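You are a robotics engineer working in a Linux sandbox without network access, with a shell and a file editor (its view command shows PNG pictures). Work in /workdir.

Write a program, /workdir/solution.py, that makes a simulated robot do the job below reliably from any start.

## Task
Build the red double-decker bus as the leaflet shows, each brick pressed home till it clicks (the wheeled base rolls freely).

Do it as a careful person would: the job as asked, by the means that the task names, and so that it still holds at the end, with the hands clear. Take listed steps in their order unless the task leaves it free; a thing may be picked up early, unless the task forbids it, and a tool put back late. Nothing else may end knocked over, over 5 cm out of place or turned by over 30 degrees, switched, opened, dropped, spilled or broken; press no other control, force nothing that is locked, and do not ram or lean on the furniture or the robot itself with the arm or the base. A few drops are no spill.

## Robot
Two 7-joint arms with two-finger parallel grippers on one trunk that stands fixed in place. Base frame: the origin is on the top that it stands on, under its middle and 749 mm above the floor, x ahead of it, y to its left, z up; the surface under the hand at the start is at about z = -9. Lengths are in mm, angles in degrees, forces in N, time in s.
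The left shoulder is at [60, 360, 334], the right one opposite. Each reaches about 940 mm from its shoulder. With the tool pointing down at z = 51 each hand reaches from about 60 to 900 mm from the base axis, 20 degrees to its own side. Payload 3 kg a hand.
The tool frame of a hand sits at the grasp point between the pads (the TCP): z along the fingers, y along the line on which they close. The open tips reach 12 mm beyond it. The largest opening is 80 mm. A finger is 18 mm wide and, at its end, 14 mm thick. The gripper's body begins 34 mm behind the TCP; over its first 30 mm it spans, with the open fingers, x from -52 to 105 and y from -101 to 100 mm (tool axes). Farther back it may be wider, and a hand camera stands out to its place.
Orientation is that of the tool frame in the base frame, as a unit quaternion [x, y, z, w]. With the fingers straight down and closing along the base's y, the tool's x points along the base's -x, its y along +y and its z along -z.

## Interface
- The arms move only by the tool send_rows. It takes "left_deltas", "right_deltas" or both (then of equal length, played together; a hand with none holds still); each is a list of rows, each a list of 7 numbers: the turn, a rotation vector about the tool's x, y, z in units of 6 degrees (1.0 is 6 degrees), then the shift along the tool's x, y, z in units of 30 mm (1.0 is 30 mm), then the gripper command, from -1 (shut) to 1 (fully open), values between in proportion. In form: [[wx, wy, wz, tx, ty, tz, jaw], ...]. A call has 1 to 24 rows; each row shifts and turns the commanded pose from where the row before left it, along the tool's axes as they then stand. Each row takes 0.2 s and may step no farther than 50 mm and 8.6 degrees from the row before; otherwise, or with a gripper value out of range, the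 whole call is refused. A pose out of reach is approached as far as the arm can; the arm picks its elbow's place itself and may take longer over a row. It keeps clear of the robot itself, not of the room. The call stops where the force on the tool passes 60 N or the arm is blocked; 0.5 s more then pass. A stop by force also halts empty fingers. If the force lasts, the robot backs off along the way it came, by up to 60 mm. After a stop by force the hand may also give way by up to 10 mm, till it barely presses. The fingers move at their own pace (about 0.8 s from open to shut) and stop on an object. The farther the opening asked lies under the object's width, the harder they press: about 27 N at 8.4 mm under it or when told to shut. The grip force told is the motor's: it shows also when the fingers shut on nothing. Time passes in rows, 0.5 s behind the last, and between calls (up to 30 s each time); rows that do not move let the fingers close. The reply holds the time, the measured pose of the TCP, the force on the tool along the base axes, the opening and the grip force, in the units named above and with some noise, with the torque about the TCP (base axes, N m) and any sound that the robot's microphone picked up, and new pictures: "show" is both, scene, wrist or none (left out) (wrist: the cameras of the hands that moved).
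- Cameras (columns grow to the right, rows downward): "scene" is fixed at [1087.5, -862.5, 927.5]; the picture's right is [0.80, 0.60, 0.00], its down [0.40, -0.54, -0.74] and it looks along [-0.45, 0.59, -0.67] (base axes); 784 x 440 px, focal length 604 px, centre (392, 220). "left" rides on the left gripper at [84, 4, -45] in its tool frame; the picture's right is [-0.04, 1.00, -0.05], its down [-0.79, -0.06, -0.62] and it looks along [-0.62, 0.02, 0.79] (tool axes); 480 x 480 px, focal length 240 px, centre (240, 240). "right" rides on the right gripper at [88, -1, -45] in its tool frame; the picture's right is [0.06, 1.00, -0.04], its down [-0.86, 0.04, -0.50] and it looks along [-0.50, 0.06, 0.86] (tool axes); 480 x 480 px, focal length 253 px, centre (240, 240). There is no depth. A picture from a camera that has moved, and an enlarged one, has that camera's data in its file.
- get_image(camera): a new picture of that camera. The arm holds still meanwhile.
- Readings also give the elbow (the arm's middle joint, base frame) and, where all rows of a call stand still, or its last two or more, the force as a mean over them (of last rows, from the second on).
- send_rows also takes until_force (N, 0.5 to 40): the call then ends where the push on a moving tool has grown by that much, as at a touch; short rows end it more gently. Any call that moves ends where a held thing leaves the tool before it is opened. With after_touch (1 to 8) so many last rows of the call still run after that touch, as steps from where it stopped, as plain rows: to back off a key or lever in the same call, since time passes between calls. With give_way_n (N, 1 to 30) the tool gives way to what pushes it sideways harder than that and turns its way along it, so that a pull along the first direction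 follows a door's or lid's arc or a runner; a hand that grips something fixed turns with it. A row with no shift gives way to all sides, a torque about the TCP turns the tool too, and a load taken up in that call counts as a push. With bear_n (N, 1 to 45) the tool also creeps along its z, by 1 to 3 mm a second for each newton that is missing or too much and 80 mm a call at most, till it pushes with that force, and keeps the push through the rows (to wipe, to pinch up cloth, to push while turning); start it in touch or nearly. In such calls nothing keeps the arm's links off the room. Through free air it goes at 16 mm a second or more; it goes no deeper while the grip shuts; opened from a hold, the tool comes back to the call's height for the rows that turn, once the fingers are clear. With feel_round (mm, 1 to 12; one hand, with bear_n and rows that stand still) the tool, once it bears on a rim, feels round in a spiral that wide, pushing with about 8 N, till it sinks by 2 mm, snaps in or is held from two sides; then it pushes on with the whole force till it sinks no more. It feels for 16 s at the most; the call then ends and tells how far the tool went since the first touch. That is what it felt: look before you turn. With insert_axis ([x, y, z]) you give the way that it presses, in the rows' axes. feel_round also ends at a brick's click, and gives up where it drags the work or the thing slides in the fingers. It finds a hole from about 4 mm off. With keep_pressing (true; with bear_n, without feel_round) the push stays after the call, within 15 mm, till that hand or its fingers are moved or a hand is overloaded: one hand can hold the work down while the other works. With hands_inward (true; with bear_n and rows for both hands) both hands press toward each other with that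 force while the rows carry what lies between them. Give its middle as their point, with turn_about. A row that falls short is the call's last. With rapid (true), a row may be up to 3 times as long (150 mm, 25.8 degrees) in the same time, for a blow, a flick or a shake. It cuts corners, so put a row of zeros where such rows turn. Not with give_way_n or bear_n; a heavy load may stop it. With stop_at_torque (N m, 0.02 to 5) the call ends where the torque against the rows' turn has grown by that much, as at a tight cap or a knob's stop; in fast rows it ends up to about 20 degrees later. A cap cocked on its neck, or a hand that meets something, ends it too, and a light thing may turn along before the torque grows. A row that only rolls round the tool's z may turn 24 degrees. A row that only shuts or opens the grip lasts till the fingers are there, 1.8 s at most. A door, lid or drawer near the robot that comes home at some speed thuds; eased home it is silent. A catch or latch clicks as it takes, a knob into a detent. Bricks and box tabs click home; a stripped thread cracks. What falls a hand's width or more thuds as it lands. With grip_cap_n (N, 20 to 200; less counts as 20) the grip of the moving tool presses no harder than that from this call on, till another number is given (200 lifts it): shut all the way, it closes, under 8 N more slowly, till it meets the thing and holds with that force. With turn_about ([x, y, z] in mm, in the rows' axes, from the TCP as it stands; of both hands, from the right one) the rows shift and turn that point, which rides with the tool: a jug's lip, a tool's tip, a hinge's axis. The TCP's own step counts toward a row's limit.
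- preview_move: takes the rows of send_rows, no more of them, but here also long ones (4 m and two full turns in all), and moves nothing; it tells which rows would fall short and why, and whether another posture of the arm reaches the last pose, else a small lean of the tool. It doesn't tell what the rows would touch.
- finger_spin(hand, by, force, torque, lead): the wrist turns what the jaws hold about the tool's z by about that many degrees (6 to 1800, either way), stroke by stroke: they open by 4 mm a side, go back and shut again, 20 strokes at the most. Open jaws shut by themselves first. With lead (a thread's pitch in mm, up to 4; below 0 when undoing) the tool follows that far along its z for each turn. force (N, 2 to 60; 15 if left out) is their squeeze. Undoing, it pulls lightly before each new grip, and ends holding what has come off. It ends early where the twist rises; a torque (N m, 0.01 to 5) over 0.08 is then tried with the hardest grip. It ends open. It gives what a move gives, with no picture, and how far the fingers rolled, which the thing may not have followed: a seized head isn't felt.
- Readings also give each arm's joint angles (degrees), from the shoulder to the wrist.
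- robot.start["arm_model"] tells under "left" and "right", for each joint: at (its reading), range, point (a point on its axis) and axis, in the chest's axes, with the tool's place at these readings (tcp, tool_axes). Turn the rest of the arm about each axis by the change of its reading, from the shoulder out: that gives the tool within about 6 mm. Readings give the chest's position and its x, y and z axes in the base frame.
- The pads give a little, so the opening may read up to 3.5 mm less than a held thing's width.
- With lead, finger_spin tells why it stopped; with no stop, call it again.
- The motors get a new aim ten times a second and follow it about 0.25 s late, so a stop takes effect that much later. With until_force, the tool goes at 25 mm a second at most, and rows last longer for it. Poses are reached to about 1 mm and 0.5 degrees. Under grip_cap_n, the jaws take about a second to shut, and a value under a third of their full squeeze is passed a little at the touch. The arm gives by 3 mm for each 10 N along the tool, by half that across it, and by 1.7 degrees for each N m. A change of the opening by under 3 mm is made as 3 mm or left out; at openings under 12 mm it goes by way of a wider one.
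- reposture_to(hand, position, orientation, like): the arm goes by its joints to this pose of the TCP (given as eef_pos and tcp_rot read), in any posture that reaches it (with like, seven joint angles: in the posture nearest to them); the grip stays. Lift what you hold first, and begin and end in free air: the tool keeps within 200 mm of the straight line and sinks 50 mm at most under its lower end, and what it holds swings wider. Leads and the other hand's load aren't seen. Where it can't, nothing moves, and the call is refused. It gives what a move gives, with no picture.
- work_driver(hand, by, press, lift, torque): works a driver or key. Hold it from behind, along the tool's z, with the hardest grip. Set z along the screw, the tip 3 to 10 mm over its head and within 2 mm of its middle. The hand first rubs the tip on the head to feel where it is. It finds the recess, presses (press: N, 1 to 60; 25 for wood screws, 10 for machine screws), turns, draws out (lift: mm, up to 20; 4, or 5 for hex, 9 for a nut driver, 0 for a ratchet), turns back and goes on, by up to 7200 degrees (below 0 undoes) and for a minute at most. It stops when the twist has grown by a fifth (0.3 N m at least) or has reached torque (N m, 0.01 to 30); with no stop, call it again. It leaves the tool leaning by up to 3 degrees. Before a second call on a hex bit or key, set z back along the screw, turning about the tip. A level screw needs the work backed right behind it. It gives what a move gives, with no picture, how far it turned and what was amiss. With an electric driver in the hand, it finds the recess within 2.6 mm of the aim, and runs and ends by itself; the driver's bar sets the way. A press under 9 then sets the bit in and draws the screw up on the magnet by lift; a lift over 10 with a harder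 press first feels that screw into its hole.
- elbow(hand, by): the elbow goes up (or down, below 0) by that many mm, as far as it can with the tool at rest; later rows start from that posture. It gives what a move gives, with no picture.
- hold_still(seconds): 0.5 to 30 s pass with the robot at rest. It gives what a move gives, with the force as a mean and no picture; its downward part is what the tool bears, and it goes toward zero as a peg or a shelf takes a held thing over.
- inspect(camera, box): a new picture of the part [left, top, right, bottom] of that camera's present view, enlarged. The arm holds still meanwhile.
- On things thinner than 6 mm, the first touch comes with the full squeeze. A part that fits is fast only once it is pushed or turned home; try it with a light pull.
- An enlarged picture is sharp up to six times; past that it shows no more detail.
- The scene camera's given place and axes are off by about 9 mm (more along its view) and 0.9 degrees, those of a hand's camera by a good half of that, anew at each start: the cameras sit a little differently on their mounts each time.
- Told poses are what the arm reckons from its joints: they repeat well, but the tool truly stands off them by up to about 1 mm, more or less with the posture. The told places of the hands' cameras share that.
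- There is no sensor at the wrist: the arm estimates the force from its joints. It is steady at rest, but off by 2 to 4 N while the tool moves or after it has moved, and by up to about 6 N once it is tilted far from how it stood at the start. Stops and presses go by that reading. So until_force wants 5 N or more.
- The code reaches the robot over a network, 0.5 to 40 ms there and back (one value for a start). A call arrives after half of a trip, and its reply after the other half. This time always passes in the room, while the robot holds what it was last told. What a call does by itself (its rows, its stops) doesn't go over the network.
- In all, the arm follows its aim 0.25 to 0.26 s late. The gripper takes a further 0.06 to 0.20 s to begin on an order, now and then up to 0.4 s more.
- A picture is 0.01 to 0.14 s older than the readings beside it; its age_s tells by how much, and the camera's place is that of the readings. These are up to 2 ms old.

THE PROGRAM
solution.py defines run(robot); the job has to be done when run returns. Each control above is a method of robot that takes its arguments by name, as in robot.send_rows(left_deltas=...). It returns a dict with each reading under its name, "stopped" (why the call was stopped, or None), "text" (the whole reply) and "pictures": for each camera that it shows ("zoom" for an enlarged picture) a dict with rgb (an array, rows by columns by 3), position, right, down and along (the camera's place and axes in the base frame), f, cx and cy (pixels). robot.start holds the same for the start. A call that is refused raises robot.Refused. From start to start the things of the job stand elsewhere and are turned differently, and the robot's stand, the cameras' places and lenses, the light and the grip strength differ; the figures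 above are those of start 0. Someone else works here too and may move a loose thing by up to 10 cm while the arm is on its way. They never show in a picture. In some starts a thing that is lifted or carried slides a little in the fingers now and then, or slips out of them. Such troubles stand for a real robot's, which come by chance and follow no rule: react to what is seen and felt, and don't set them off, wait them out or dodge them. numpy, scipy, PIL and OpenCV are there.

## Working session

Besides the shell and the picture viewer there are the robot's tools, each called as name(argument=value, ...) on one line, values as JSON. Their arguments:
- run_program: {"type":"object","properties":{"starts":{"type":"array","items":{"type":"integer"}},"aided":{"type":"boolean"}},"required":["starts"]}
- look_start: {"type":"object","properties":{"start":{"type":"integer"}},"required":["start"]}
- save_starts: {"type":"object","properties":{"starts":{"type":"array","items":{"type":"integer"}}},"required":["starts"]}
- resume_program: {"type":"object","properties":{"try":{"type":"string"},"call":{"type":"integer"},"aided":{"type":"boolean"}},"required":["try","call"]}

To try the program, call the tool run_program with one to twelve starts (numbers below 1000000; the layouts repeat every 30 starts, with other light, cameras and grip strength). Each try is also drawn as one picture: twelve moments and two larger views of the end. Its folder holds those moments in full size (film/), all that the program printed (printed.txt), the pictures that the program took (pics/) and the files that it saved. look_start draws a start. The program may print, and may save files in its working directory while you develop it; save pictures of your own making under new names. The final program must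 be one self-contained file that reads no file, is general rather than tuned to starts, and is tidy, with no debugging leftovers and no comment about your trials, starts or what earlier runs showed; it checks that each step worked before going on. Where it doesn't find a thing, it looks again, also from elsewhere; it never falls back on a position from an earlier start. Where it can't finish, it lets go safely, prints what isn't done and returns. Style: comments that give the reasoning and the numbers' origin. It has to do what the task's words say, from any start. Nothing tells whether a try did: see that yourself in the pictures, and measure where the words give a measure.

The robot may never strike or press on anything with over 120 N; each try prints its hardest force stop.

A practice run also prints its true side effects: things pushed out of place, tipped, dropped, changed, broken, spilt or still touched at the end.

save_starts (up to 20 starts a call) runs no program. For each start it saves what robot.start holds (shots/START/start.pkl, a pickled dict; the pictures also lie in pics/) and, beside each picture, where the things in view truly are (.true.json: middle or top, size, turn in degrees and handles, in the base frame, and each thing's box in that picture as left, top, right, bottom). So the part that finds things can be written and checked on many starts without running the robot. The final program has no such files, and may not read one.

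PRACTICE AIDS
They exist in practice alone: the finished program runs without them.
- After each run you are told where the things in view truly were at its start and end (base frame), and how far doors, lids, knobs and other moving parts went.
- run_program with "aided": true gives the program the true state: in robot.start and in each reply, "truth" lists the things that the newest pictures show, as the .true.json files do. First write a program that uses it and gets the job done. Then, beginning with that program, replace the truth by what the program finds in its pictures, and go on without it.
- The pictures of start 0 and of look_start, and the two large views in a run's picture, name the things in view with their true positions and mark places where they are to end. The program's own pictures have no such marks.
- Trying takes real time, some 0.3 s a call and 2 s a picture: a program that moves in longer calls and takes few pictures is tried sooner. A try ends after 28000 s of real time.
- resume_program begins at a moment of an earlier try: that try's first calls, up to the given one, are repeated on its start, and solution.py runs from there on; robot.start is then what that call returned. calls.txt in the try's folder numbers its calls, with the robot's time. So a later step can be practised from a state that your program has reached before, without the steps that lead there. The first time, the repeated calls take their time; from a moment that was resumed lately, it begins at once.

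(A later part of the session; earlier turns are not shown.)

View /workdir/dev/o.png

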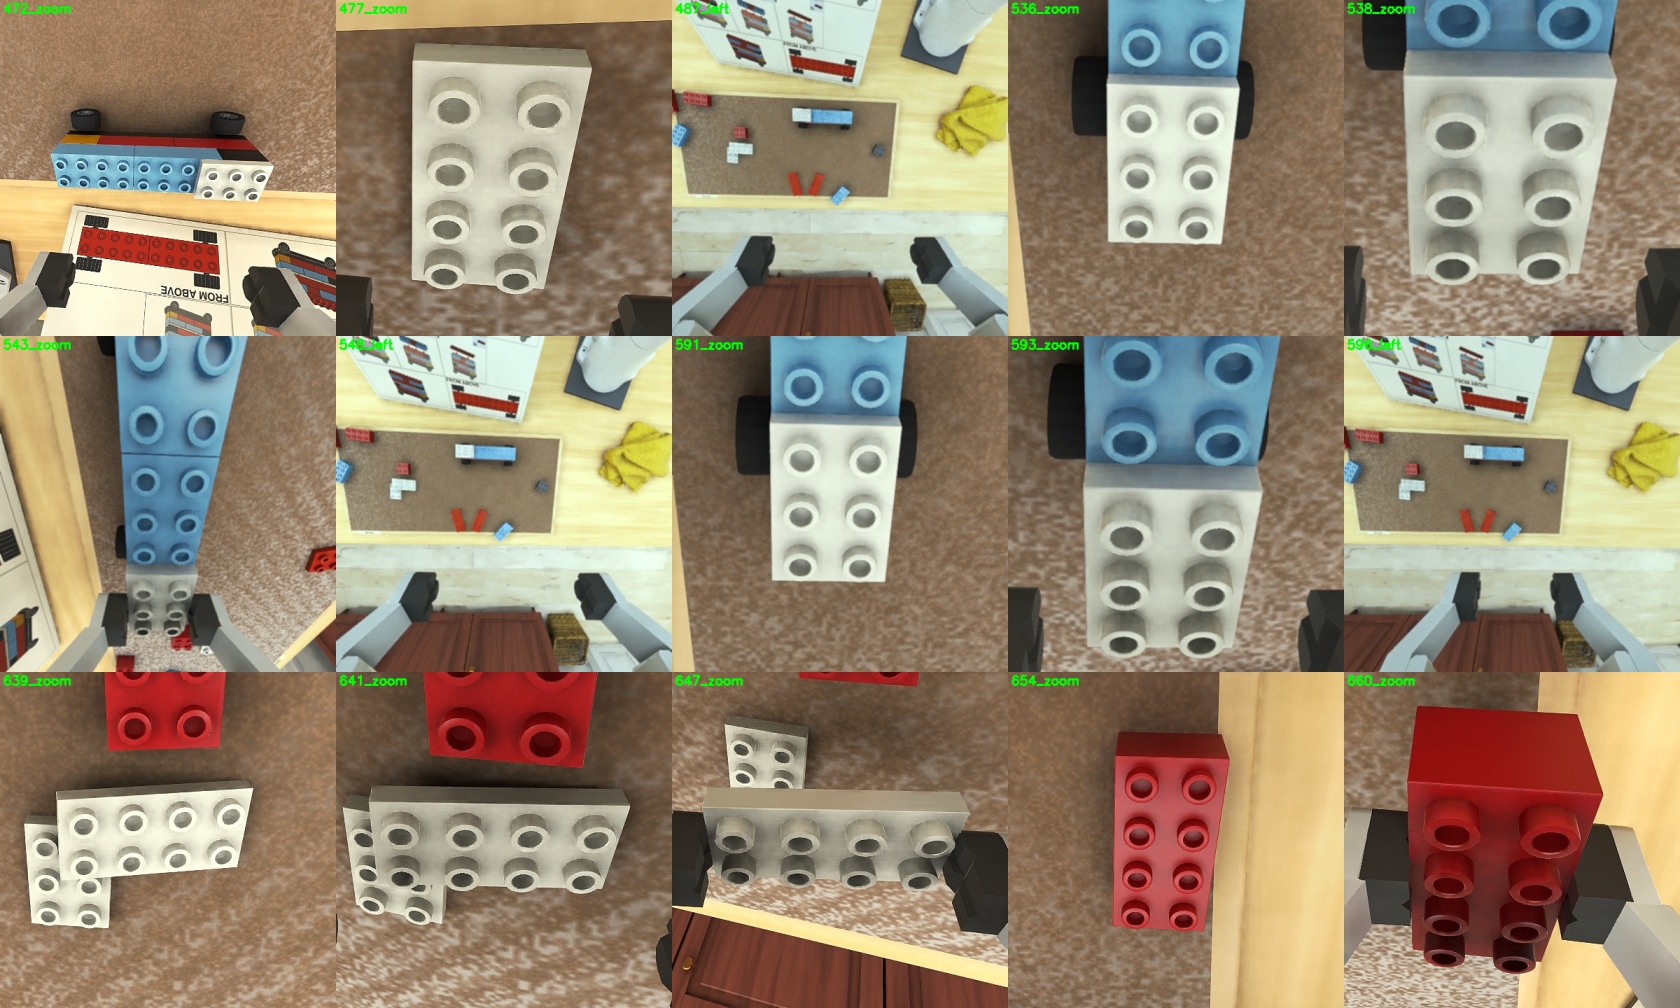

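```bash
cd /workdir/dev; cat src/c_find.py | sed -n 85,413p
```

```text
    x, y = np.meshgrid(*[np.arange(-8, 9) * fine] * 2)
    band = (np.hypot(x, y) > HOLE_RADIUS - 1) & (np.hypot(x, y) < STUD_RADIUS + 0.5)
    ring = doubled(unit(np.dstack([x, y]))) * band[..., None] / band.sum()
    field = edge_field(plan, 0.9)
    rings = sum(cv2.filter2D(field[..., k], -1, ring[..., k]) for k in (0, 1))
    rings = cv2.dilate(rings, cv2.getStructuringElement(cv2.MORPH_ELLIPSE, (5, 5)))[1::3, 1::3].copy()
    lines = cv2.resize(edge_field(plan, 1.8), tuple(count), interpolation=cv2.INTER_AREA)

    rows = []
    for yaw in range(0, 180, 5):
        axes = turn(0, 0, yaw)[:2, :2]
        corners = np.array(list(product(*zip(low, high)))) @ axes
        origin, size = axes @ corners.min(axis=0), tuple((np.ptp(corners, axis=0) / coarse).astype(int))

        def turned(image, height):
            # A plan at another height is the same plan, scaled about the spot below the camera.
            gain = (view.eye[2] - plane) / (view.eye[2] - level - height)
            shift = (view.eye[:2] + gain * (origin - view.eye[:2]) - low) / coarse
            return cv2.warpAffine(image, np.c_[gain * axes, shift], size,
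                                  flags=cv2.INTER_LINEAR | cv2.WARP_INVERSE_MAP)

        crosswise = lines @ np.float32(doubled(axes[:, 0]))
        maps = {height: (turned(rings, height + STUD_HEIGHT), turned(crosswise, height))
                for height in {form.height for form in forms}}
        for index, kind in enumerate(forms):
            studs, ends, spans = [], [], []
            for number in (kind.studs, 2):
                cells = np.arange(8 * number + 1)
                studs.append((cells % 8 == 4) / number)
                ends.append((cells % (8 * number) == 0) / 2)
                spans.append(np.ones(len(cells)) / len(cells))
            ring_map, line_map = maps[kind.height]
            marks = (cv2.sepFilter2D(ring_map, -1, *studs)
                     + 0.25 * cv2.sepFilter2D(line_map, -1, ends[0], spans[1])
                     - 0.35 * cv2.sepFilter2D(line_map, -1, spans[0], ends[1]))
            for row, column in np.argwhere((marks > 0.33) & (marks == cv2.dilate(marks, np.ones((5, 5))))):
                rows.append((marks[row, column], index, *(origin + axes @ [column, row] * coarse), yaw))
    return np.array(sorted(rows, reverse=True)).reshape(-1, 5)


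@dataclass(eq=False)
class Thing:
    """A loose part, or the bus as far as it is built."""
    shape: tuple
    pose: np.ndarray

    @property
    def kind(self):
        return self.shape[0].kind

    @property
    def foot(self):
        return self.pose[:3, 3]

    def at(self, pose):
        return Thing(self.shape, pose)

    def hull(self):
        half = np.array([self.kind.length, TRACK if self.kind == BASE else WIDTH]) / 2
        return Box(self.pose, np.r_[-half, 0], np.r_[half, crown_of(self.shape)[2, 3] + STUD_HEIGHT])

    def body(self):
        """The hull without the wheels."""
        return self.hull().grown([0, (WIDTH - TRACK) / 2 * (self.kind == BASE), 0])

    def boxes(self):
        """The room that it takes up. For the bus: its whole layers, the newest one, and the pairs of wheels."""
        if self.kind != BASE:
            return [self.hull()]
        (_, low, high), newest, floor = self.hull(), self.shape[-1], DECK - DECK_THICKNESS
        spans = (([low[0], -WIDTH / 2, floor], [high[0], WIDTH / 2, max(newest.z, DECK) + STUD_HEIGHT]),
                 ([low[0], -WIDTH / 2, floor], newest.body()[1] + STUD_HEIGHT * UP),
                 (low, [low[0] + WHEEL, high[1], WHEEL]), ([high[0] - WHEEL, *low[1:]], [*high[:2], WHEEL]))
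        return [Box(self.pose, np.array(first), np.array(last)) for first, last in spans]

    def summit(self):
        """The point above its middle, at the height of its highest corner."""
        corners = self.hull().corners()
        return np.r_[corners.mean(axis=0)[:2], corners[:, 2].max()]


class Match(NamedTuple):
    pose: np.ndarray
    covariance: np.ndarray
    mark: float       # how well the picture shows the shape there, from 0 to 1
    evidence: float   # grows with the length of the edges that are borne out

    @property
    def good(self):
        # A true match scores 0.6 to 0.95, a chance likeness under 0.5.
        return self.mark > 0.52


def match(view, thing, spread, doubt, crowd=500):
    """Finds the thing near its supposed pose: searched within spread, then fitted within doubt."""
    shape, missed = thing.shape, Match(thing.pose, np.eye(6), 0.0, 0.0)
    view = view.cropped(thing.hull().corners(), 8 + 3 * max(spread[:3]))
    if view is None:
        return missed
    pose, covariance = refine([view], shape, search([view], shape, thing.pose, spread, crowd), thing.pose, doubt)
    edges, marks = agreement(view, shape, pose)
    if len(marks) < 120:
        return missed
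    # Where the picture is burnt out, a missing edge says little.
    brightest = sample(view.rgb, drawn(view, edges, pose)[0][None])[0].min(axis=1)
    weights = np.where((brightest > 243) & (marks < 0.3) & (edges.sort != BODY_EDGE), 0.1, 1.0)
    return Match(pose, covariance, np.average(marks, weights=weights), (marks - 0.35) @ weights)


def best_of(matches):
    return max(matches, key=lambda found: found.evidence)


def locate(view, thing, spread, doubt, crowd=2000):
    """Like match, for a wide search. Studs look alike, so places whole studs further on are tried too."""
    best, nearby = match(view, thing, spread, doubt, crowd), np.minimum(spread, [1, 1, 1, 2, 2, 1])
    # The bus rolls, and the seams between its bricks recur every second stud.
    steps = np.array([[1, 0, 0], [0, 1, 0]] + [[2, 0, 0]] * (thing.kind == BASE))
    for _ in range(BASE.studs):
        other = best_of(match(view, thing.at(best.pose @ frame(PITCH * step)), nearby, doubt, 100)
                        for step in (*steps, *-steps))
        if other.evidence <= best.evidence:
            break
        best = other
    return best


def identify(view, part):
    """The part, or another kind of its colour under the same studs if a close view bears that out better."""
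    rivals = [Thing((Block(kind),), part.pose @ frame(axes=turn(0, 0, yaw))
                    @ frame([(kind.length - part.kind.length) / 2, 0, part.kind.height - kind.height]))
              for kind in dict.fromkeys(sum(LEAFLET, ())) if kind.colour == part.kind.colour and kind != part.kind
              for yaw in range(0, 360, 90 if part.kind.studs == 2 else 180)]
    return max([part] + rivals, key=lambda each: match(view, each, [0.5] * 6, [3] * 6, 100).evidence)


def bus_guesses(view, mat, shape):
    """Poses of the begun bus that fit the longest level stretch of its top, likeliest first."""
    newest = shape[-1]
    covered = round(newest.x / PITCH + (newest.kind.studs + BASE.studs) / 2)
    studs, height, end = max((covered, newest.top, -1), (BASE.studs - covered, newest.z, 1))
    middle = end * (BASE.studs - studs) / 2 * PITCH
    return [frame([x, y, mat.pose[2, 3]], turn(0, 0, yaw + about)) @ frame([-middle, 0, 0])
            for _, _, x, y, yaw in candidates(view, mat, [Kind("", studs, height)])[:20] for about in (0, 180)]


def tint(views, points):
    """Redness and yellowness (log colour ratios) of the points, over the views that show them."""
    tints = []
    for view in views:
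        pixels = view.project(points)
        shown = view.shows(pixels)
        for box in view.blockers:
            shown &= ~box.hides(points, view.eye)
        tints.append(-np.diff(np.log(sample(view.rgb, pixels[None])[0][shown] + 10.0), axis=1))
    return np.median(np.vstack(tints + [np.zeros((1, 2))]), axis=0)


def coloured(form, redness, yellowness):
    """The kind with this form and tint, if there is one.

    The tint is taken against the brown mat's, which cancels a colour cast. Redness is then above
    0.15 for red parts, -0.25 to -0.07 for black and white ones and below -0.3 for blue ones.
    A red part may be yellowish too, but less so than it is red."""
    if yellowness > max(0.08, redness):
        kinds = [YELLOW2]
    elif redness > 0.05:
        kinds = [RED2, RED4, RED5]
    elif redness > -0.275:
        kinds = [BLACK2, WHITE3, WHITE4, BASE]
    else:
        kinds = [BLUE4]
    return next((kind for kind in kinds if (kind.studs, kind.height) == (form.studs, form.height)), None)


def recognise(sharp, wide, mat, forms):
    """The parts that lie studs up, clearest first, from enlarged (sharp) and plain (wide) views."""
    rows = []
    for number, view in enumerate(sharp):
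        rough = candidates(view, mat, forms)
        for box in view.blockers:
            rough = rough[~box.hides(np.c_[rough[:, 2:4], np.full(len(rough), mat.pose[2, 3] + 12)], view.eye)]
        rows.append(np.c_[rough, np.full(len(rough), number)])
    rows = np.vstack(rows)
    rows = rows[np.argsort(-rows[:, 0])]
    mat_tint = tint(wide, mat.grown([-20, -20, 0]).grid(25))
    things, misses = [], 0
    while len(rows) and misses < 12:
        # Of all forms that may cover the best spot left, the one with the most evidence wins.
        offset = ((rows[0, 2:4] - rows[:, 2:4]) @ [1, 1j]) * np.exp(-1j * np.radians(rows[:, 4]))
        lengths = np.array([form.length for form in forms])[rows[:, 1].astype(int)]
        rivals = rows[(abs(offset.real) < lengths / 2) & (abs(offset.imag) < 14)]
        results = []
        for _, index, x, y, yaw, number in rivals[np.unique(rivals[:, 1], return_index=True)[1]]:
            thing = Thing((Block(forms[int(index)]),), frame([x, y, mat.pose[2, 3]], turn(0, 0, yaw)))
            # A part may hang over the mat's edge or lie beside it.
            sunk = MAT_THICKNESS / 2 * (inset(mat, thing.foot) < 15)
            thing.pose[2, 3] -= sunk
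            doubt = [9, 9, 1 + sunk, 20, 20, 9]
            fits = [match(sharp[int(number)], thing, [1.5 + sunk / 3, 1.5 + sunk / 3, 0, 9, 9, 3], doubt, 300)]
            thing.pose = fits[0].pose
            fits += [match(view, thing, [1.5 + sunk / 3, 1.5 + sunk / 3, 0, 3, 3, 1], doubt, 100)
                     for view in sharp if view is not sharp[int(number)]]
            thing.pose = best_of(fits).pose
            colour = tint(wide, thing.body().grown([-5, -5, -4]).grid(4)) - mat_tint
            kind = coloured(thing.kind, *colour)
            apart = clearance(frame()[None], [thing.body()], [other.body() for other in things] + sharp[0].blockers)[0]
            if kind and best_of(fits).good and apart > -4 and tilt_of(thing.pose) < 35:
                results.append((sum(max(0, fit.evidence) for fit in fits), Thing((Block(kind),), thing.pose)))
                results[-1][1].info = (colour.round(2), [round(float(f.mark), 2) for f in fits])  #DEV
        if not results:
            misses += 1
            rows = rows[abs(offset) > 12]
            continue
        things.append(max(results, key=lambda result: result[0])[1])
        things[-1].info += (sorted(int(r[0]) for r in results)[-2:],)  #DEV
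        spots = np.c_[rows[:, 2:4], np.full(len(rows), mat.pose[2, 3])]
        rows = rows[(inset(things[-1].body(), spots) < -10) & (abs(offset) > 6)]
    return things


def likeness(wide, mat, kind):
    """For each pixel of a plain view: how much its colour is that of the kind, from 0 to 1."""
    logs = np.log(cv2.GaussianBlur(wide.rgb, (0, 0), 1) + np.float32(10))
    pixels = wide.project(mat.grown([-20, -20, 0]).grid(25))
    logs -= np.median(sample(logs, pixels[wide.shows(pixels)][None])[0], axis=0)
    red, green, blue = logs.transpose(2, 0, 1)
    # Each limit lies between the colour's own value and those of the mat, its shadows and the table.
    margins = {"red": [red - green - 0.18, red + blue - 2 * green], "blue": [green - red - 0.25],
               "yellow": [green - blue - 0.15, 2 * green - red - blue, red - green + 0.05],
               "white": [blue - red - 0.14, red - green + 0.33, green - 0.1],
               "black": [blue - red - 0.1, red - green + 0.33, -0.05 - red]}[kind.colour]
    return np.clip(np.min(margins, axis=0) / 0.1, 0, 1)


def outline(view, box):
    return cv2.convexHull(view.project(box.corners()).round().astype(np.int32))


def suspect_spots(wide, mat, known, kind):
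    """Up to two places on or by the mat that show more of the kind's colour than the known things explain."""
    image = likeness(wide, mat, kind)
    explained = [Box(thing.pose, *block.body()).grown(3) if block.kind != BASE else Thing((block,), thing.pose).hull()
                 for thing in known for block in thing.shape if block.kind.colour == kind.colour]
    for box in explained:
        cv2.fillConvexPoly(image, outline(wide, box), 0)
    # A part is a patch some 20 pixels across; a wide area of its colour is something else.
    image = cv2.GaussianBlur(image, (0, 0), 5) - 2 * cv2.GaussianBlur(image, (0, 0), 30)
    spots = Box(mat.pose, np.r_[mat.low[:2] - 70, 10], np.r_[mat.high[:2] + 70, 10]).grid(5)
    marks = sample(image, wide.project(spots).reshape(-1, 1, 2))[:, 0] * np.where(inset(mat, spots) > 0, 1, 0.5)
    for box in wide.blockers:
        marks[box.hides(spots, wide.eye)] = 0
    found = []
    while marks.max() > 0.12 and len(found) < 2:
        found.append(spots[marks.argmax()])
        marks[np.linalg.norm(spots - found[-1], axis=1) < 45] = 0
    return found


def rough_attitudes(sharp, colour, known, kind, spot, reach):
    """Poses in which a part may lie within reach mm of the spot, however it is turned, likeliest first.

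    It is drawn in many random attitudes, each with about one of its faces down, at a pixel for each
    millimetre. Its edges are slid over those of the picture, less the known things' edges, and its
    area over the colour map."""
    part, radius = Thing((Block(kind),), frame()), int(kind.length / 2 + 20)
    view, scale = sharp.cropped(spot[None], reach + radius), sharp.scale_at(spot)
    if view is None or min(view.size) < (2 * radius + 3) * scale:
        return []
    field, view.blockers = view.field(0.7 * scale).copy(), []
    for other in known:
        for pixel in drawn(view, visible_edges(view, other.shape, other.pose), other.pose)[0]:
            cv2.circle(field, pixel.round().astype(int).tolist(), round(0.7 * scale), 0, cv2.FILLED)
    colour = cv2.getRectSubPix(cv2.resize(colour, tuple(sharp.size)), tuple(view.size),
                               tuple(sharp.centre - view.centre + (view.size - 1) / 2))
    field = cv2.resize(np.dstack([field, colour - 0.7]), None, fx=1 / scale, fy=1 / scale, interpolation=cv2.INTER_AREA)
    field = cv2.GaussianBlur(field, (0, 0), 0.8)
    middle = (view.project(spot) + 0.5) / scale
    sketch = View(np.zeros((2 * radius + 1,) * 2), view.camera, view.f / scale,
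                  radius + 0.5 - middle + view.centre / scale)
    faces, tries = [turn(*quarter) for quarter in ((0, 0, 0), (0, 0, 180), (90, 0, 0), (0, 90, 0), (180, 0, 0))], []
    for face, wobble, _ in product(faces, (0, 10, 25), range(120)):
        axes = turn(0, 0, RANDOM.uniform(0, 360)) @ turn(*RANDOM.normal(size=2) * wobble, 0) @ face
        pose = frame(spot, axes) @ frame(-(kind.height + STUD_HEIGHT) / 2 * UP)
        pixels, normals = drawn(sketch, visible_edges(sketch, part.shape, pose), pose)
        pattern = np.zeros((*sketch.size, 3), np.float32)
        cv2.fillConvexPoly(pattern, outline(sketch, Box(pose, *part.shape[0].body())), (0, 0, 0.15))
        columns, rows = pixels.round().astype(int).T
        pattern[rows, columns, :2] = doubled(normals)
        _, mark, _, corner = cv2.minMaxLoc(cv2.matchTemplate(field, pattern, cv2.TM_CCORR))
        shift = view.camera[:3, :2] @ (np.add(corner, radius + 0.5) - middle)
        tries.append((mark / np.linalg.norm(pattern), frame(shift) @ pose))
    return [pose for _, pose in sorted(tries, key=lambda each: -each[0])[:12]]


def resting_places(part, eye, supports):
    """The poses along the part's line of sight in which it comes to rest on one of the boxes."""
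    poses = np.array([frame(step * unit(part.summit() - eye)) @ part.pose for step in range(-150, 150)])
    free = clearance(poses, part.at(frame()).boxes(), supports) > -1
    return poses[:-1][free[:-1] & ~free[1:]]


def hunt(sharp, wide, mat, known, kind):
    """Finds a part that has tumbled, or lies on another one or on the bus, which is the first of the known things."""
    boxes = [box for thing in known for box in thing.boxes()]
    supports = boxes + [mat, Box(raised(mat.pose, -MAT_THICKNESS), mat.low, mat.high).grown([500, 500, 0])]
    views = [View(view.rgb, view.camera, view.f, view.centre, plain.blockers + [box.grown(-2) for box in boxes])
             for view, plain in zip(sharp, wide)]
    part, results = Thing((Block(kind),), frame()), []
    for view, plain in zip(views, wide):
        colour = likeness(plain, mat, kind)
        areas = [(known[0].summit(), 90)] + [(spot, 35) for spot in suspect_spots(plain, mat, known, kind)]
        for pose in [pose for spot, reach in areas for rough in rough_attitudes(view, colour, known, kind, spot, reach)
                     for pose in resting_places(part.at(rough), view.eye, supports)]:
            found = match(view, part.at(pose), [1.5] * 3 + [6] * 3, [3] * 3 + [30] * 3, 300)
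            inside = part.at(found.pose).body().grown(-3).grid(4)
            for box in view.blockers:
                inside = inside[~box.hides(inside, view.eye)]
            # Any long straight edge resembles a plate seen edge on. A true match also has
            # the right colour, rests on something, and is borne out by each view that shows it.
            if (found.good and len(inside) > 10 and sample(colour, plain.project(inside)[None]).mean() > 0.6
                    and abs(clearance(found.pose[None], part.boxes(), supports)[0]) < 6):
                fits = [match(other, part.at(found.pose), [1.5] * 3 + [3] * 3, [3] * 3 + [9] * 3, 150)
                        for other in views]
                marks = [fit.mark for fit in fits if fit.mark]
                if marks and min(marks) > 0.45 and np.mean(marks) > 0.56:
                    results.append((sum(fit.evidence for fit in fits), part.at(best_of(fits).pose)))
                    results[-1][1].info = [(round(float(f.mark), 2), int(f.evidence)) for f in fits]  #DEV
    return max(results, key=lambda result: result[0])[1] if results else None
```

```bash
cd /workdir/dev; cat src/e_table.py; grep -n '#DEV' src/f_job.py | head -60; cat vs.py; cat mkres.py; cat stopat.py
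```

```text
# ---------------------------------------------------------------- planning
LOOSE_HEIGHT = BRICK + STUD_HEIGHT
SOLE_GAP = 1.2         # between the fingertips and the ground when they grip a plate
FINGER_PLAY = 4.5      # between each open finger and the part
STEEPEST_LEAN = 72.0   # of the tool from straight down; beyond it the forearm comes near the table
BUS_ASKEW = 3.0        # with wheels off the mat the bus tilts by 4 degrees; much less is an error of the fit


class Grip(NamedTuple):
    pose: np.ndarray   # of the tool
    yaw: float         # 0 or 180: across the thing's width; 90 or 270: by its ends
    span: float        # the thing's size between the fingers
    opening: float
    cost: float


def levelled(pose, level):
    return frame([*pose[:2, 3], level], turn(0, 0, heading(pose[:, 0])))


def standing(pose, level):
    """The bus's pose, made level unless it truly stands askew."""
    return levelled(pose, level) if tilt_of(pose) < BUS_ASKEW else pose


def resting(thing):
    """The thing as a box that stands on whichever face is lowest: the pose of that face, and its size."""
    pose, low, high = thing.body()
    quarters = ((0, 0, 0), (90, 0, 0), (-90, 0, 0), (0, 90, 0), (0, -90, 0), (180, 0, 0))
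    axes = max((turn(*quarter) for quarter in quarters), key=lambda axes: pose[2, :3] @ axes[:, 2])
    size = abs((high - low) @ axes)
    return pose @ frame((low + high) / 2, axes) @ frame(-size[2] / 2 * UP), size


def release(hand, load):
    """How to let go of the load: its pose relative to the one in which it is to lie, and how bad that is.

    The hand's bulk may keep it from laying a part flat. The part is then set on an edge and
    topples the rest of the way: onto its underside if that can be had, or else onto its side."""
    hinge, tilts = np.round(load.pose[1, :3]), np.arange(-130, 131, 2)
    extent = WIDTH if hinge[0] else load.kind.length
    axes = Rotation.from_rotvec(tilts[:, None] * hinge, degrees=True).as_matrix()
    bulk = [box.grown(6) for box in hand.body()] + fingers(WIDTH)
    sole = (load.at(frame()).hull().corners() @ axes[:, 2].T).min(axis=0)
    lowest = (place(inverse(load.pose), np.vstack([box.corners() for box in bulk])) @ axes[:, 2].T).min(axis=0)
    fall = np.maximum(0, sole - lowest)
    poised = np.degrees(np.arctan2(extent, load.kind.height + 2))
    costs = abs(tilts) + 1.5 * fall + 100 * np.digitize(abs(tilts) + 6, [poised, 180 - poised])
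    costs[-axes[:, 2] @ load.pose[2, :3] < np.cos(np.radians(STEEPEST_LEAN))] = np.inf
    best = costs.argmin()
    edge = np.sign(tilts[best]) * extent / 2 * np.cross(hinge, UP)
    return frame([*(edge - axes[best] @ edge)[:2], fall[best] - sole[best]], axes[best]), costs[best]


class Table:
    """What is known to be where, and the room that this leaves the hands."""

    def __init__(self, hands, mat):
        self.hands, self.mat = hands, mat
        self.board = self.bus = self.carried = None
        self.parts = []

    @property
    def level(self):
        return self.mat.pose[2, 3]

    def ground(self, points):
        return self.level - MAT_THICKNESS * (inset(self.mat, points) < -1)

    def bed_of(self, thing):
        """The height of the mat or the table if the thing lies flat on it, else None."""
        flat = tilt_of(thing.pose) < (BUS_ASKEW if thing is self.bus else 4)
        for level in (self.level, self.level - MAT_THICKNESS):
            if flat and abs(thing.foot[2] - level) < MAT_THICKNESS / 2:
                return level
        return None

    def shift_heights(self, rise):
        """Heights as an arm reckons them differ by a millimetre or two between arms and places."""
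        self.mat.pose[2, 3] += rise
        for thing in [self.bus, *self.parts]:
            thing.pose = raised(thing.pose, rise)

    def boxes(self, *left_out):
        return [box for thing in [self.bus, *self.parts] if thing not in (None, self.carried, *left_out)
                for box in thing.boxes()]

    def room_at_board(self, hand, poses):
        if self.board is None:
            return np.full(len(poses), np.inf)
        return np.minimum(clearance(poses, hand.body() + fingers(hand.opening), [self.board]),
                          clearance(hand.wrists(poses), [WRIST], [self.board]) + 15)

    def admits(self, hand, poses, opening, obstacles, spare=0.0):
        """For each tool pose: can the hand be there, with spare mm more than the least margins?"""
        free = hand.reaches(poses, spare)
        poses = poses[free]
        lowest = np.vstack([box.corners() for box in hand.body()]) @ poses[:, 2, :3].T + poses[:, 2, 3]
        free[free] = ((clearance(poses, fingers(opening), obstacles) > 1 + spare / 2)
                      & (clearance(poses, hand.body(), obstacles) > 4 + spare)
                      & (hand.wrists(poses)[:, 2, 3] > self.level + 110)
                      & (self.room_at_board(hand, poses) > 8 + spare) & (lowest.min(axis=0) > self.level + 4))
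        return free

    def grips(self, thing, plain):
        """Ways to take the thing, best first. Plain ones are upright and across its width, as building needs."""
        if plain and self.bed_of(thing) is None:
            return []
        kind, (sole, size) = thing.kind, resting(thing)
        askew, tumbled = tilt_of(sole) > 4, sole[:3, 2] @ thing.pose[:3, 2] < 0.5
        tilt = unit(np.cross(UP, sole[:3, 2])) * tilt_of(sole)
        top = size[2] - STUD_HEIGHT * (not tumbled)
        # The fingers reach down as far as leaves the gripper's body above the bus, and on a
        # loose part stay above its underside, so that they never bear on the layer below.
        # A tumbled part is taken by its top, which leaves the hand the most room to lean.
        tips = top - 9 if tumbled else {DECK: max(DECK - 10, top - 35), BRICK: 6.5, PLATE: SOLE_GAP}[kind.height]
        if sole[2, 3] > self.level + LOOSE_HEIGHT:
            tips = max(tips, 3)   # clear of the studs that it lies on
        found = []
        for yaw, offset, lean, slant, play in product(
                (0, 180) if plain and kind.studs > 2 else (0, 90, 180, 270),
                (0, -6, 6) if plain else (0, -6, 6, -12, 12, -20, 20, -28, 28),
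                (0,) if plain else (0, 15, -15, 25, -22, 38),
                (0,) if plain else (0, 0.5, -0.5, 1, -1), (FINGER_PLAY, 2.5)):
            span, extent = size[:2] if yaw % 180 else size[1::-1]
            pose = sole @ frame(axes=turn(0, 0, yaw)) @ pointing_down([offset, 0, tips], 0, lean)
            across = pose[:3, 1]
            if span + 2 * play > FULL_OPENING or abs(offset) > extent / 2 - 3 or abs(across @ thing.pose[:3, 2]) > 0.5:
                continue
            # The hand needn't be square to the thing, as the closing pads turn it by a few degrees.
            swing = (slant - 1) / 2 * tilt if askew else 13 * slant * np.cross(across, UP)
            pose = frame(pose[:3, 3], turn(*swing) @ pose[:3, :3]) @ frame(-TIP * UP)
            soles = place(pose, [[x, side * (span / 2 + y), TIP] for x in (-9, 0, 9)
                                 for side in (-1, 1) for y in (0, play, 7 + play, 14 + play)])
            pose = raised(pose, max(0, (self.ground(soles) + SOLE_GAP - soles[:, 2]).max()))
            pads = place(inverse(sole) @ pose, [[[x, side * span / 2, TIP] for x in (-3, 3)] for side in (-1, 1)])
            purchase = min(5, top - pads[..., 2].min(axis=1).max())
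            skew = np.degrees(np.arccos(min(1, across @ pose[:3, 1])))
            if purchase > 2 and skew < 15:
                cost = abs(offset) / 8 + abs(lean) / 8 + skew / 4 - purchase - play / 2
                if askew or tumbled:
                    cost += release(self.hands[0], thing.at(inverse(pose) @ thing.pose))[1] / 4
                found.append(Grip(pose, yaw, span, span + 2 * play, cost))
        return sorted(found, key=lambda grip: grip.cost)

    def takes(self, thing, plain, hands, obstacles=None, spare=0.0):
        """The (hand, grip) pairs for which there is room, best first."""
        grips = self.grips(thing, plain)
        obstacles = [box for box in (self.boxes(thing) if obstacles is None else obstacles)
                     if inset(box, thing.foot) > -170]
        found = []
        for hand, opening in product(hands, {grip.opening for grip in grips}):
            alike = [grip for grip in grips if grip.opening == opening]
            poses = np.array([grip.pose for grip in alike])
            effort = abs(hand.roll(poses)) / 200 + np.linalg.norm(thing.foot - hand.shoulder) / 100
            found += [(grip.cost + extra, hand, grip) for grip, extra, free
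                      in zip(alike, effort, self.admits(hand, poses, opening, obstacles, spare)) if free]
        return [entry[1:] for entry in sorted(found, key=lambda entry: entry[0])]

    def spots(self, step, yaws):
        """Level poses all over the mat."""
        top = Box(self.mat.pose, self.mat.low * [1, 1, 0], self.mat.high)
        turns = [turn(0, 0, heading(self.mat.pose[:, 0]) + yaw) for yaw in yaws]
        return np.array([frame(point, axes) for point in top.grid(step) for axes in turns])

    def margin_on_mat(self, shape, poses):
        corners = Thing(shape, frame()).hull().corners()
        return inset(self.mat, corners @ poses[:, :3, :3].transpose(0, 2, 1) + poses[:, None, :3, 3]).min(axis=1)

    def suit_building(self, poses, spare):
        """For each pose of the bus: is it on the mat, clear of the leaflet and in easy reach of both hands?"""
        # The room that a hand takes up over either end of the bus, its camera included.
        hands_room = Box(frame(), np.array([-185, -104, DECK + 45]), np.array([185, 104, 300]))
        fine = (self.margin_on_mat(BUS, poses) > 4 + spare) & (clearance(poses, [hands_room], [self.board]) > spare)
        for hand, end in product(self.hands, (-64, 64)):
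            distance = np.linalg.norm((poses @ [end, 0, 0, 1])[:, :2] - hand.shoulder[:2], axis=1)
            fine &= (distance > 310 + spare) & (distance < 745 - spare)
        return fine

    def best_site(self, stuck):
        """Where the bus is to stand so that the fewest things must be moved, and none of the stuck ones."""
        poses = np.concatenate([[self.bus.pose], self.spots(18, range(0, 180, 15))])
        fine = self.suit_building(poses, 22)
        fine[0] = self.suit_building(poses[:1], 14)[0] and tilt_of(self.bus.pose) < BUS_ASKEW
        poses = poses[fine]
        distance = np.linalg.norm(poses[:, :3, 3] - self.bus.foot, axis=1)
        # Each part in the way costs 1, and moving the bus a little more.
        cost = 1.2 * (distance > 0) + distance / 1000
        finished = [box.grown([8, 0, 0]) for box in Thing(BUS, frame()).boxes()]
        for part in self.parts:
            hemmed = np.ones(len(poses), bool)
            takes = self.takes(part, part not in stuck, self.hands, self.boxes(part, self.bus))
            best_by_yaw = {grip.yaw: (hand, grip) for hand, grip in reversed(takes)}
            for hand, grip in best_by_yaw.values():
                taken = [box._replace(pose=grip.pose @ box.pose) for box in hand.body() + fingers(grip.opening)]
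                hemmed &= clearance(poses, finished, taken) < 9
            gap = clearance(poses, finished, part.boxes())
            cost += (hemmed & (gap < 110) | (gap < 8)) * (10 if part in stuck else 1)
        if not len(poses):
            raise Setback("there is no place on the mat where the bus can be built")
        return poses[cost.argmin()]

    def spot_for(self, hand, obstacles, beyond=0.0):
        """The nearest pose, beyond so many mm if may be, where the held part can lie and be taken for building."""
        part, opening = hand.load.at(frame()), hand.reading("opening") + 2 * FINGER_PLAY
        poses = self.spots(15, range(0, 360, 15))
        distance = np.linalg.norm(poses[:, :2, 3] - hand.pose[:2, 3], axis=1)
        tools = poses @ release(hand, hand.load)[0] @ inverse(hand.load.pose)
        cost = distance + abs(hand.roll(tools) - hand.roll(hand.pose[None])) / 3 + 999 * (distance < beyond)
        for spare in (14, 6):
            free = self.margin_on_mat(part.shape, poses) > spare
            free[free] = clearance(poses[free], part.boxes(), obstacles) > 12 + spare
            free[free] = self.admits(hand, tools[free], opening, self.boxes(), 3)
            plain = [poses[free] @ pointing_down((TIP + SOLE_GAP) * UP, yaw) for yaw in (0, 180)]
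            free[free] = np.any([self.admits(taker, each, WIDTH + 2 * FINGER_PLAY, obstacles, spare)
                                 for taker, each in product(self.hands, plain)], axis=0)
            if free.any():
                return poses[free][cost[free].argmin()]
        raise Setback(f"there is no free place for the {part.kind}")

    def route(self, hand, goal):
        """Poses from here to the goal: as straight as the arm's reach allows, and as high as each spot needs."""
        ends = np.array([hand.pose, goal])
        (start, way), axes = (ends[0, :3, 3], ends[1, :3, 3] - ends[0, :3, 3]), ends[0, :3, :3]
        # The wrist turns the way round that keeps the last joint within its range.
        sweep = np.diff(hand.roll(ends) + heading((ends[:, :3, 3] - hand.shoulder).T))[0]
        lean = turn_vector((turn(0, 0, sweep) @ axes).T @ goal[:3, :3])
        count = int(max(np.linalg.norm(way[:2]) / 30, np.linalg.norm([sweep, *lean]) / 8)) + 2
        poses = np.array([frame(start + share * way, turn(0, 0, share * sweep) @ axes @ turn(*share * lean))
                          for share in np.linspace(0, 1, count)])
        moving = hand.body() + fingers(max(hand.opening, hand.reading("opening")))
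        if hand.load:
            moving += hand.load.boxes()
            poses[:, 2, 3] = ends[:, 2, 3].min()   # what is carried low can't fall far
        wrists = hand.wrists(poses)[:, :3, 3] - hand.shoulder
        outward = (np.maximum(0, FOLDED - np.linalg.norm(wrists[:, :2], axis=1))
                   - np.maximum(0, np.linalg.norm(wrists, axis=1) - STRETCHED))
        poses[1:-1, :2, 3] += (unit(wrists[:, :2]) * outward[:, None])[1:-1]
        carpet = Box(frame(), np.array([0, -2000, -500]), np.array([2000, 2000, self.level + LOOSE_HEIGHT]))
        obstacles = [carpet] + [box for box in self.boxes() if box.corners()[:, 2].max() > carpet.high[2] + 2]
        tight = np.ones(count, bool)
        while tight.any():
            tight[tight] = np.min([clearance(poses[tight], moving, obstacles),
                                   clearance(hand.wrists(poses[tight]), [WRIST], obstacles),
                                   self.room_at_board(hand, poses[tight]) - 10], axis=0) < 8
            poses[tight, 2, 3] += 6
        heights = np.pad(poses[:, 2, 3], 1, "edge")
        poses[:, 2, 3] = np.max([heights[:-2], heights[1:-1], heights[2:]], axis=0)
        return [*poses, goal]
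56:            note('   miss', miss, goal[:3, 3], hand.reading('joint angles'))  #DEV
92:        m1 = _  #DEV
94:        note('mat', table.mat.pose[:3, 3], heading(table.mat.pose[:, 0]), table.mat.high, m1, 'board', table.board.pose[:3, 3], heading(table.board.pose[:, 0]), _)  #DEV
102:        for t in things: note('   ', t.kind, t.foot.round(1), round(heading(t.pose[:, 0])), 'tilt', round(tilt_of(t.pose)), t.info)  #DEV
112:                note('   hunt', kind, 'still missing', self.missing()[kind], table.parts and (table.parts[-1].foot, tilt_of(table.parts[-1].pose)))  #DEV
133:        note('   find_bus', found.mark, found.pose[:3, 3], heading(found.pose[:, 0]), tilt_of(found.pose), 'was', bus.foot)  #DEV
165:        note('   examine', hand.side, thing.kind, 'mark', found.mark, 'change', twist_between(thing.pose, found.pose), 'z', found.pose[2, 3] - self.table.level, 'tilt', tilt_of(found.pose))  #DEV
209:            note('   cal', hand.side, part.kind, found.mark, result.x[:6], abs(result.fun).max(), part.foot)  #DEV
229:            self.dump()  #DEV
244:    def dump(self):  #DEV
245:        self.dumps = getattr(self, 'dumps', 0) + 1  #DEV
246:        raw = lambda t: ([(tuple(b.kind), b.x, b.z) for b in t.shape], t.pose)  #DEV
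247:        pickle.dump(dict(mat=tuple(self.table.mat), board=tuple(self.table.board), bus=self.table.bus and raw(self.table.bus), parts=[raw(t) for t in self.table.parts], mounts=[h.mount for h in self.hands], views=[[(cv2.imencode('.png', v.rgb)[1], v.camera, v.f, v.centre, [tuple(b) for b in v.blockers]) for v in map(s[0].corrected, s[1:])] for s in self.shots]), open(f'survey{self.dumps}.pkl', 'wb'))  #DEV
258:                note('   REALLY', actual.kind)  #DEV
278:        note('   hover', hand.side, 'yaw', grip.yaw, 'lean', 180 - tilt_of(grip.pose), 'open', grip.opening, 'cost', grip.cost, 'mark', found.mark, change)  #DEV
292:        note('   shut short', short, 'z', hand.pose[2, 3] - table.level, 'err', hand.pose[:3, 3] - goal[:3, 3], hand.reading('opening'), hand.reading('grasp_force'), hand.reading('wrist_force'), hand.reply['time'])  #DEV
322:        note('   load mark', found.mark, twist_between(held.pose, found.pose), 'sd', np.sqrt(np.diag(found.covariance)))  #DEV
351:        note('   put', thing.kind, thing.foot, heading(thing.pose[:, 0]), 'tipped', tilt_of(tipped), 'lean', 180 - tilt_of(goal), 'short', short, hand.reading('wrist_force'), hand.reading('joint angles'))  #DEV
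359:        note('MOVE', part.kind, part.foot, max(h.reply['time'] for h in self.hands))  #DEV
377:        note('MOVE BUS', table.bus.foot, site[:3, 3], heading(site[:, 0]))  #DEV
396:            note('SITE', self.site[:3, 3], heading(self.site[:, 0]), 'from', bus.foot, heading(bus.pose[:, 0]))  #DEV
462:            note('     press', (hand.pose[:3, 3] - home), 'h', hand.pose[2, 3] - home[2], 'F', force, 'lead', lead, hand.reading('wrist_torque'))  #DEV
483:        note('   bus mark', found.mark, change, 'sd', np.sqrt(np.diag(found.covariance)), hand.reading('joint angles').round())  #DEV
515:        note('   free?', found.mark, twist_between(bus.pose, found.pose))  #DEV
529:            note('     stage', twist_between(goal, hand.pose), 'away', aside @ goal[:3, 0])  #DEV
545:                note('   pressed', *shift, 'click', hand.clicks > 0, entered, twist_between(goal, hand.pose), hand.reading('wrist_force'))  #DEV
559:        note('ADD', len(bus.shape), part.kind, part.foot, max(h.reply['time'] for h in self.hands), 'cpu', time.process_time())  #DEV
587:                note('   CHECK', clicked, off)  #DEV
618:        note('   marks', found.mark, rest.mark)  #DEV
from plan import *
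ims=[]
for p in sys.argv[1:]:
    b=rebuild(p);t=b.table
    for w,v in b.views:
        im=overlay(v,[(x.shape,x.pose) for x in t.parts+[t.bus]])
        px=v.project(t.mat.grown([45,45,0]).corners());lo=np.clip(px.min(0),0,1920).astype(int);hi=np.clip(px.max(0),0,1920).astype(int)
        ims.append(cv2.resize(im[max(0,hi[1]-1000):hi[1]],(1920,1000)))
cv2.imwrite('v.png',cv2.resize(np.vstack(ims),None,fx=.62,fy=.62,interpolation=cv2.INTER_AREA)[...,::-1])
"""mkres.py SURVEY.pkl [built]: solution.py that resumes with the state of that survey"""
import sys, pickle, glob, numpy as np
p=sys.argv[1];d=pickle.load(open(p,'rb'));n=int(p.split('start')[1].split('/')[0])
s=pickle.load(open(f'/workdir/shots/{n%30}/start.pkl','rb'))
L=lambda a:'np.array(%r)'%np.asarray(a).tolist()
src=''.join(open(f).read() for f in sorted(glob.glob('/workdir/dev/src/*.py')))
built=int(sys.argv[2]) if len(sys.argv)>2 else len(d['bus'][0])
pre=f'''
class Proxy:
    def __init__(s, r):
        s.r = r; s.start = dict(r.hold_still(seconds=0.5))
        s.start['pictures'] = {{c: r.get_image(camera=c)['pictures'][c] for c in ('scene', 'left', 'right')}}
        s.start['arm_model'] = { {k:{'point':[list(map(float,s['arm_model'][k]['point'][0]))]} for k in ('left','right')} }
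    def __getattr__(s, k): return getattr(s.r, k)
def Resumed(robot):
    b = Builder(Proxy(robot)); t = b.table
    t.mat = Box({', '.join(map(L,d['mat']))}); t.board = Box({', '.join(map(L,d['board']))})
    t.bus = Thing(BUS[:{built}], {L(d['bus'][1])}); b.sited = True
    for h, m in zip(b.hands, [{', '.join(map(L,d['mounts']))}]): h.mount, h.calibrated = m, True
    return b
'''
open('/workdir/solution.py','w').write(src.replace('Builder(robot), Counter()','Resumed(robot), Counter()')+pre)
import sys
s=open('/workdir/solution.py').read()
s=s.replace("if self.built == len(BUS):\n                return",f"if self.built == {sys.argv[1]}:\n                raise SystemExit")
s=s.replace("        except (Setback, robot.Refused) as trouble:\n            setbacks","        except SystemExit: break\n        except (Setback, robot.Refused) as trouble:\n            setbacks")
open('/workdir/solution.py','w').write(s)
```

```bash
cd /workdir/dev; cp -r src src_bak33; ls *.py | tr '\n' ' '; echo; grep -l "hunt\|thorough" *.py; cat plan.py; grep -c "hunt" ../runs/*/log.txt | grep -v ":0"
```

```text
cat.py chk039.py clicks.py cs.py data.py dv.py e.py e1.py e2.py e3.py e30.py e31.py e32.py e4.py e5.py e6.py e7.py ed.py fake.py final_039.py fk.py lib0.py mkres.py mont.py mv.py pc.py plan.py presses.py presses2.py stopat.py t1.py t10.py t2.py t3.py t4.py t5.py t6.py t7.py t8.py t9.py taps.py tb.py td.py th.py ti.py tints.py to.py tr.py tr2.py vs.py 
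e2.py
e32.py
e4.py
final_039.py
th.py
from fake import *
import sys
def rebuild(path):
    n=int(path.split('start')[1].split('/')[0]);d=pickle.load(open(path,'rb'))
    b=Builder.__new__(Builder);r=Fake(n);b.hands=[Hand(r,s) for s in('left','right')]
    b.table=t=Table(b.hands,Box(*d['mat']));t.board=Box(*d['board']);b.site,b.sited=None,False
    mk=lambda x:Thing(tuple(Block(Kind(*k),a,z) for k,a,z in x[0]),x[1])
    t.bus=d['bus'] and mk(d['bus']);t.parts=[mk(x) for x in d['parts']]
    t.parts=[p for p in t.parts if not t.bus or clearance(frame()[None],p.boxes(),[t.bus.body()])[0]>-4]
    for h,m in zip(b.hands,d['mounts']): h.mount=m
    b.views=[[View(cv2.imdecode(v[0],1),*v[1:4],[Box(*x) for x in v[4]]) for v in s] for s in d['views']]
    return b
COL=dict(red=(220,0,0),blue=(90,160,255),black=(0,0,0),white=(255,255,255),yellow=(255,200,0))
def draw(t,marks=()):
    im=np.full((560,900,3),170,np.uint8);o=np.array([260,t.mat.pose[1,3]-450])
    def poly(b,c): cv2.fillConvexPoly(im,cv2.convexHull((b.corners()[:,:2]-o)[:,::-1].astype(np.int32)),c)
    poly(t.mat,(150,120,90));poly(t.board,(220,220,220))
    for p in t.parts+[t.bus]:
        for b in p.boxes(): poly(b,COL[p.kind.colour])
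    for a,b in marks: cv2.arrowedLine(im,tuple((a[:2]-o)[::-1].astype(int)),tuple((b[:2]-o)[::-1].astype(int)),(0,255,0),2)
    return im
def sim(path):
    b=rebuild(path);t=b.table;im0=draw(t);marks=[];out=[]
    def pick(thing,plain):
        hand,grip=t.takes(thing,plain,b.hands)[0];hand.opening=grip.opening
        b.travel(hand,grip.pose);hand.reply[hand.side+'_opening']=hand.robot.r[hand.side+'_opening']=grip.span
        hand.load=thing.at(inverse(hand.pose)@thing.pose@frame(axes=turn(0,0,grip.yaw*(thing.kind.studs==2))))
        if thing in t.parts: t.parts.remove(thing)
        out.append(f'{thing.kind}(t{tilt_of(thing.pose):.0f} y{grip.yaw} c{grip.cost:.1f})');marks.append([thing.foot.copy()]);return hand
    b.pick=pick;b.check_load=lambda h:None;b.examine=lambda *a:None
    pd=b.put_down
    def put(h,p): l=h.load;x=pd(h,p) or l.at(p);marks[-1].append(x.foot);return x
    b.put_down=put;t0=time.time()
    try:
        for k in range(20):
            t1=time.time()
            if not b.arrange(): break
    except Setback as e: out.append('SETBACK '+str(e))
    print(path.split('/')[-2],len(out),round(time.time()-t0,1),round(time.time()-t1,1),out)
    return im0,draw(t,[m for m in marks if len(m)==2])
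if __name__=='__main__':
    ims=[]
    for p in sys.argv[1:]: ims+=sim(p)
    sheet(ims,2 if len(ims)<8 else 4,.7 if len(ims)<8 else .5)
../runs/023_start23/log.txt:40
../runs/024_start180/log.txt:15
../runs/028_start303/log.txt:1
../runs/030_start450008/log.txt:1
../runs/030_start840017/log.txt:7
../runs/035_start840017/log.txt:1
../runs/036_start528/log.txt:3
../runs/037_start528/log.txt:1
```

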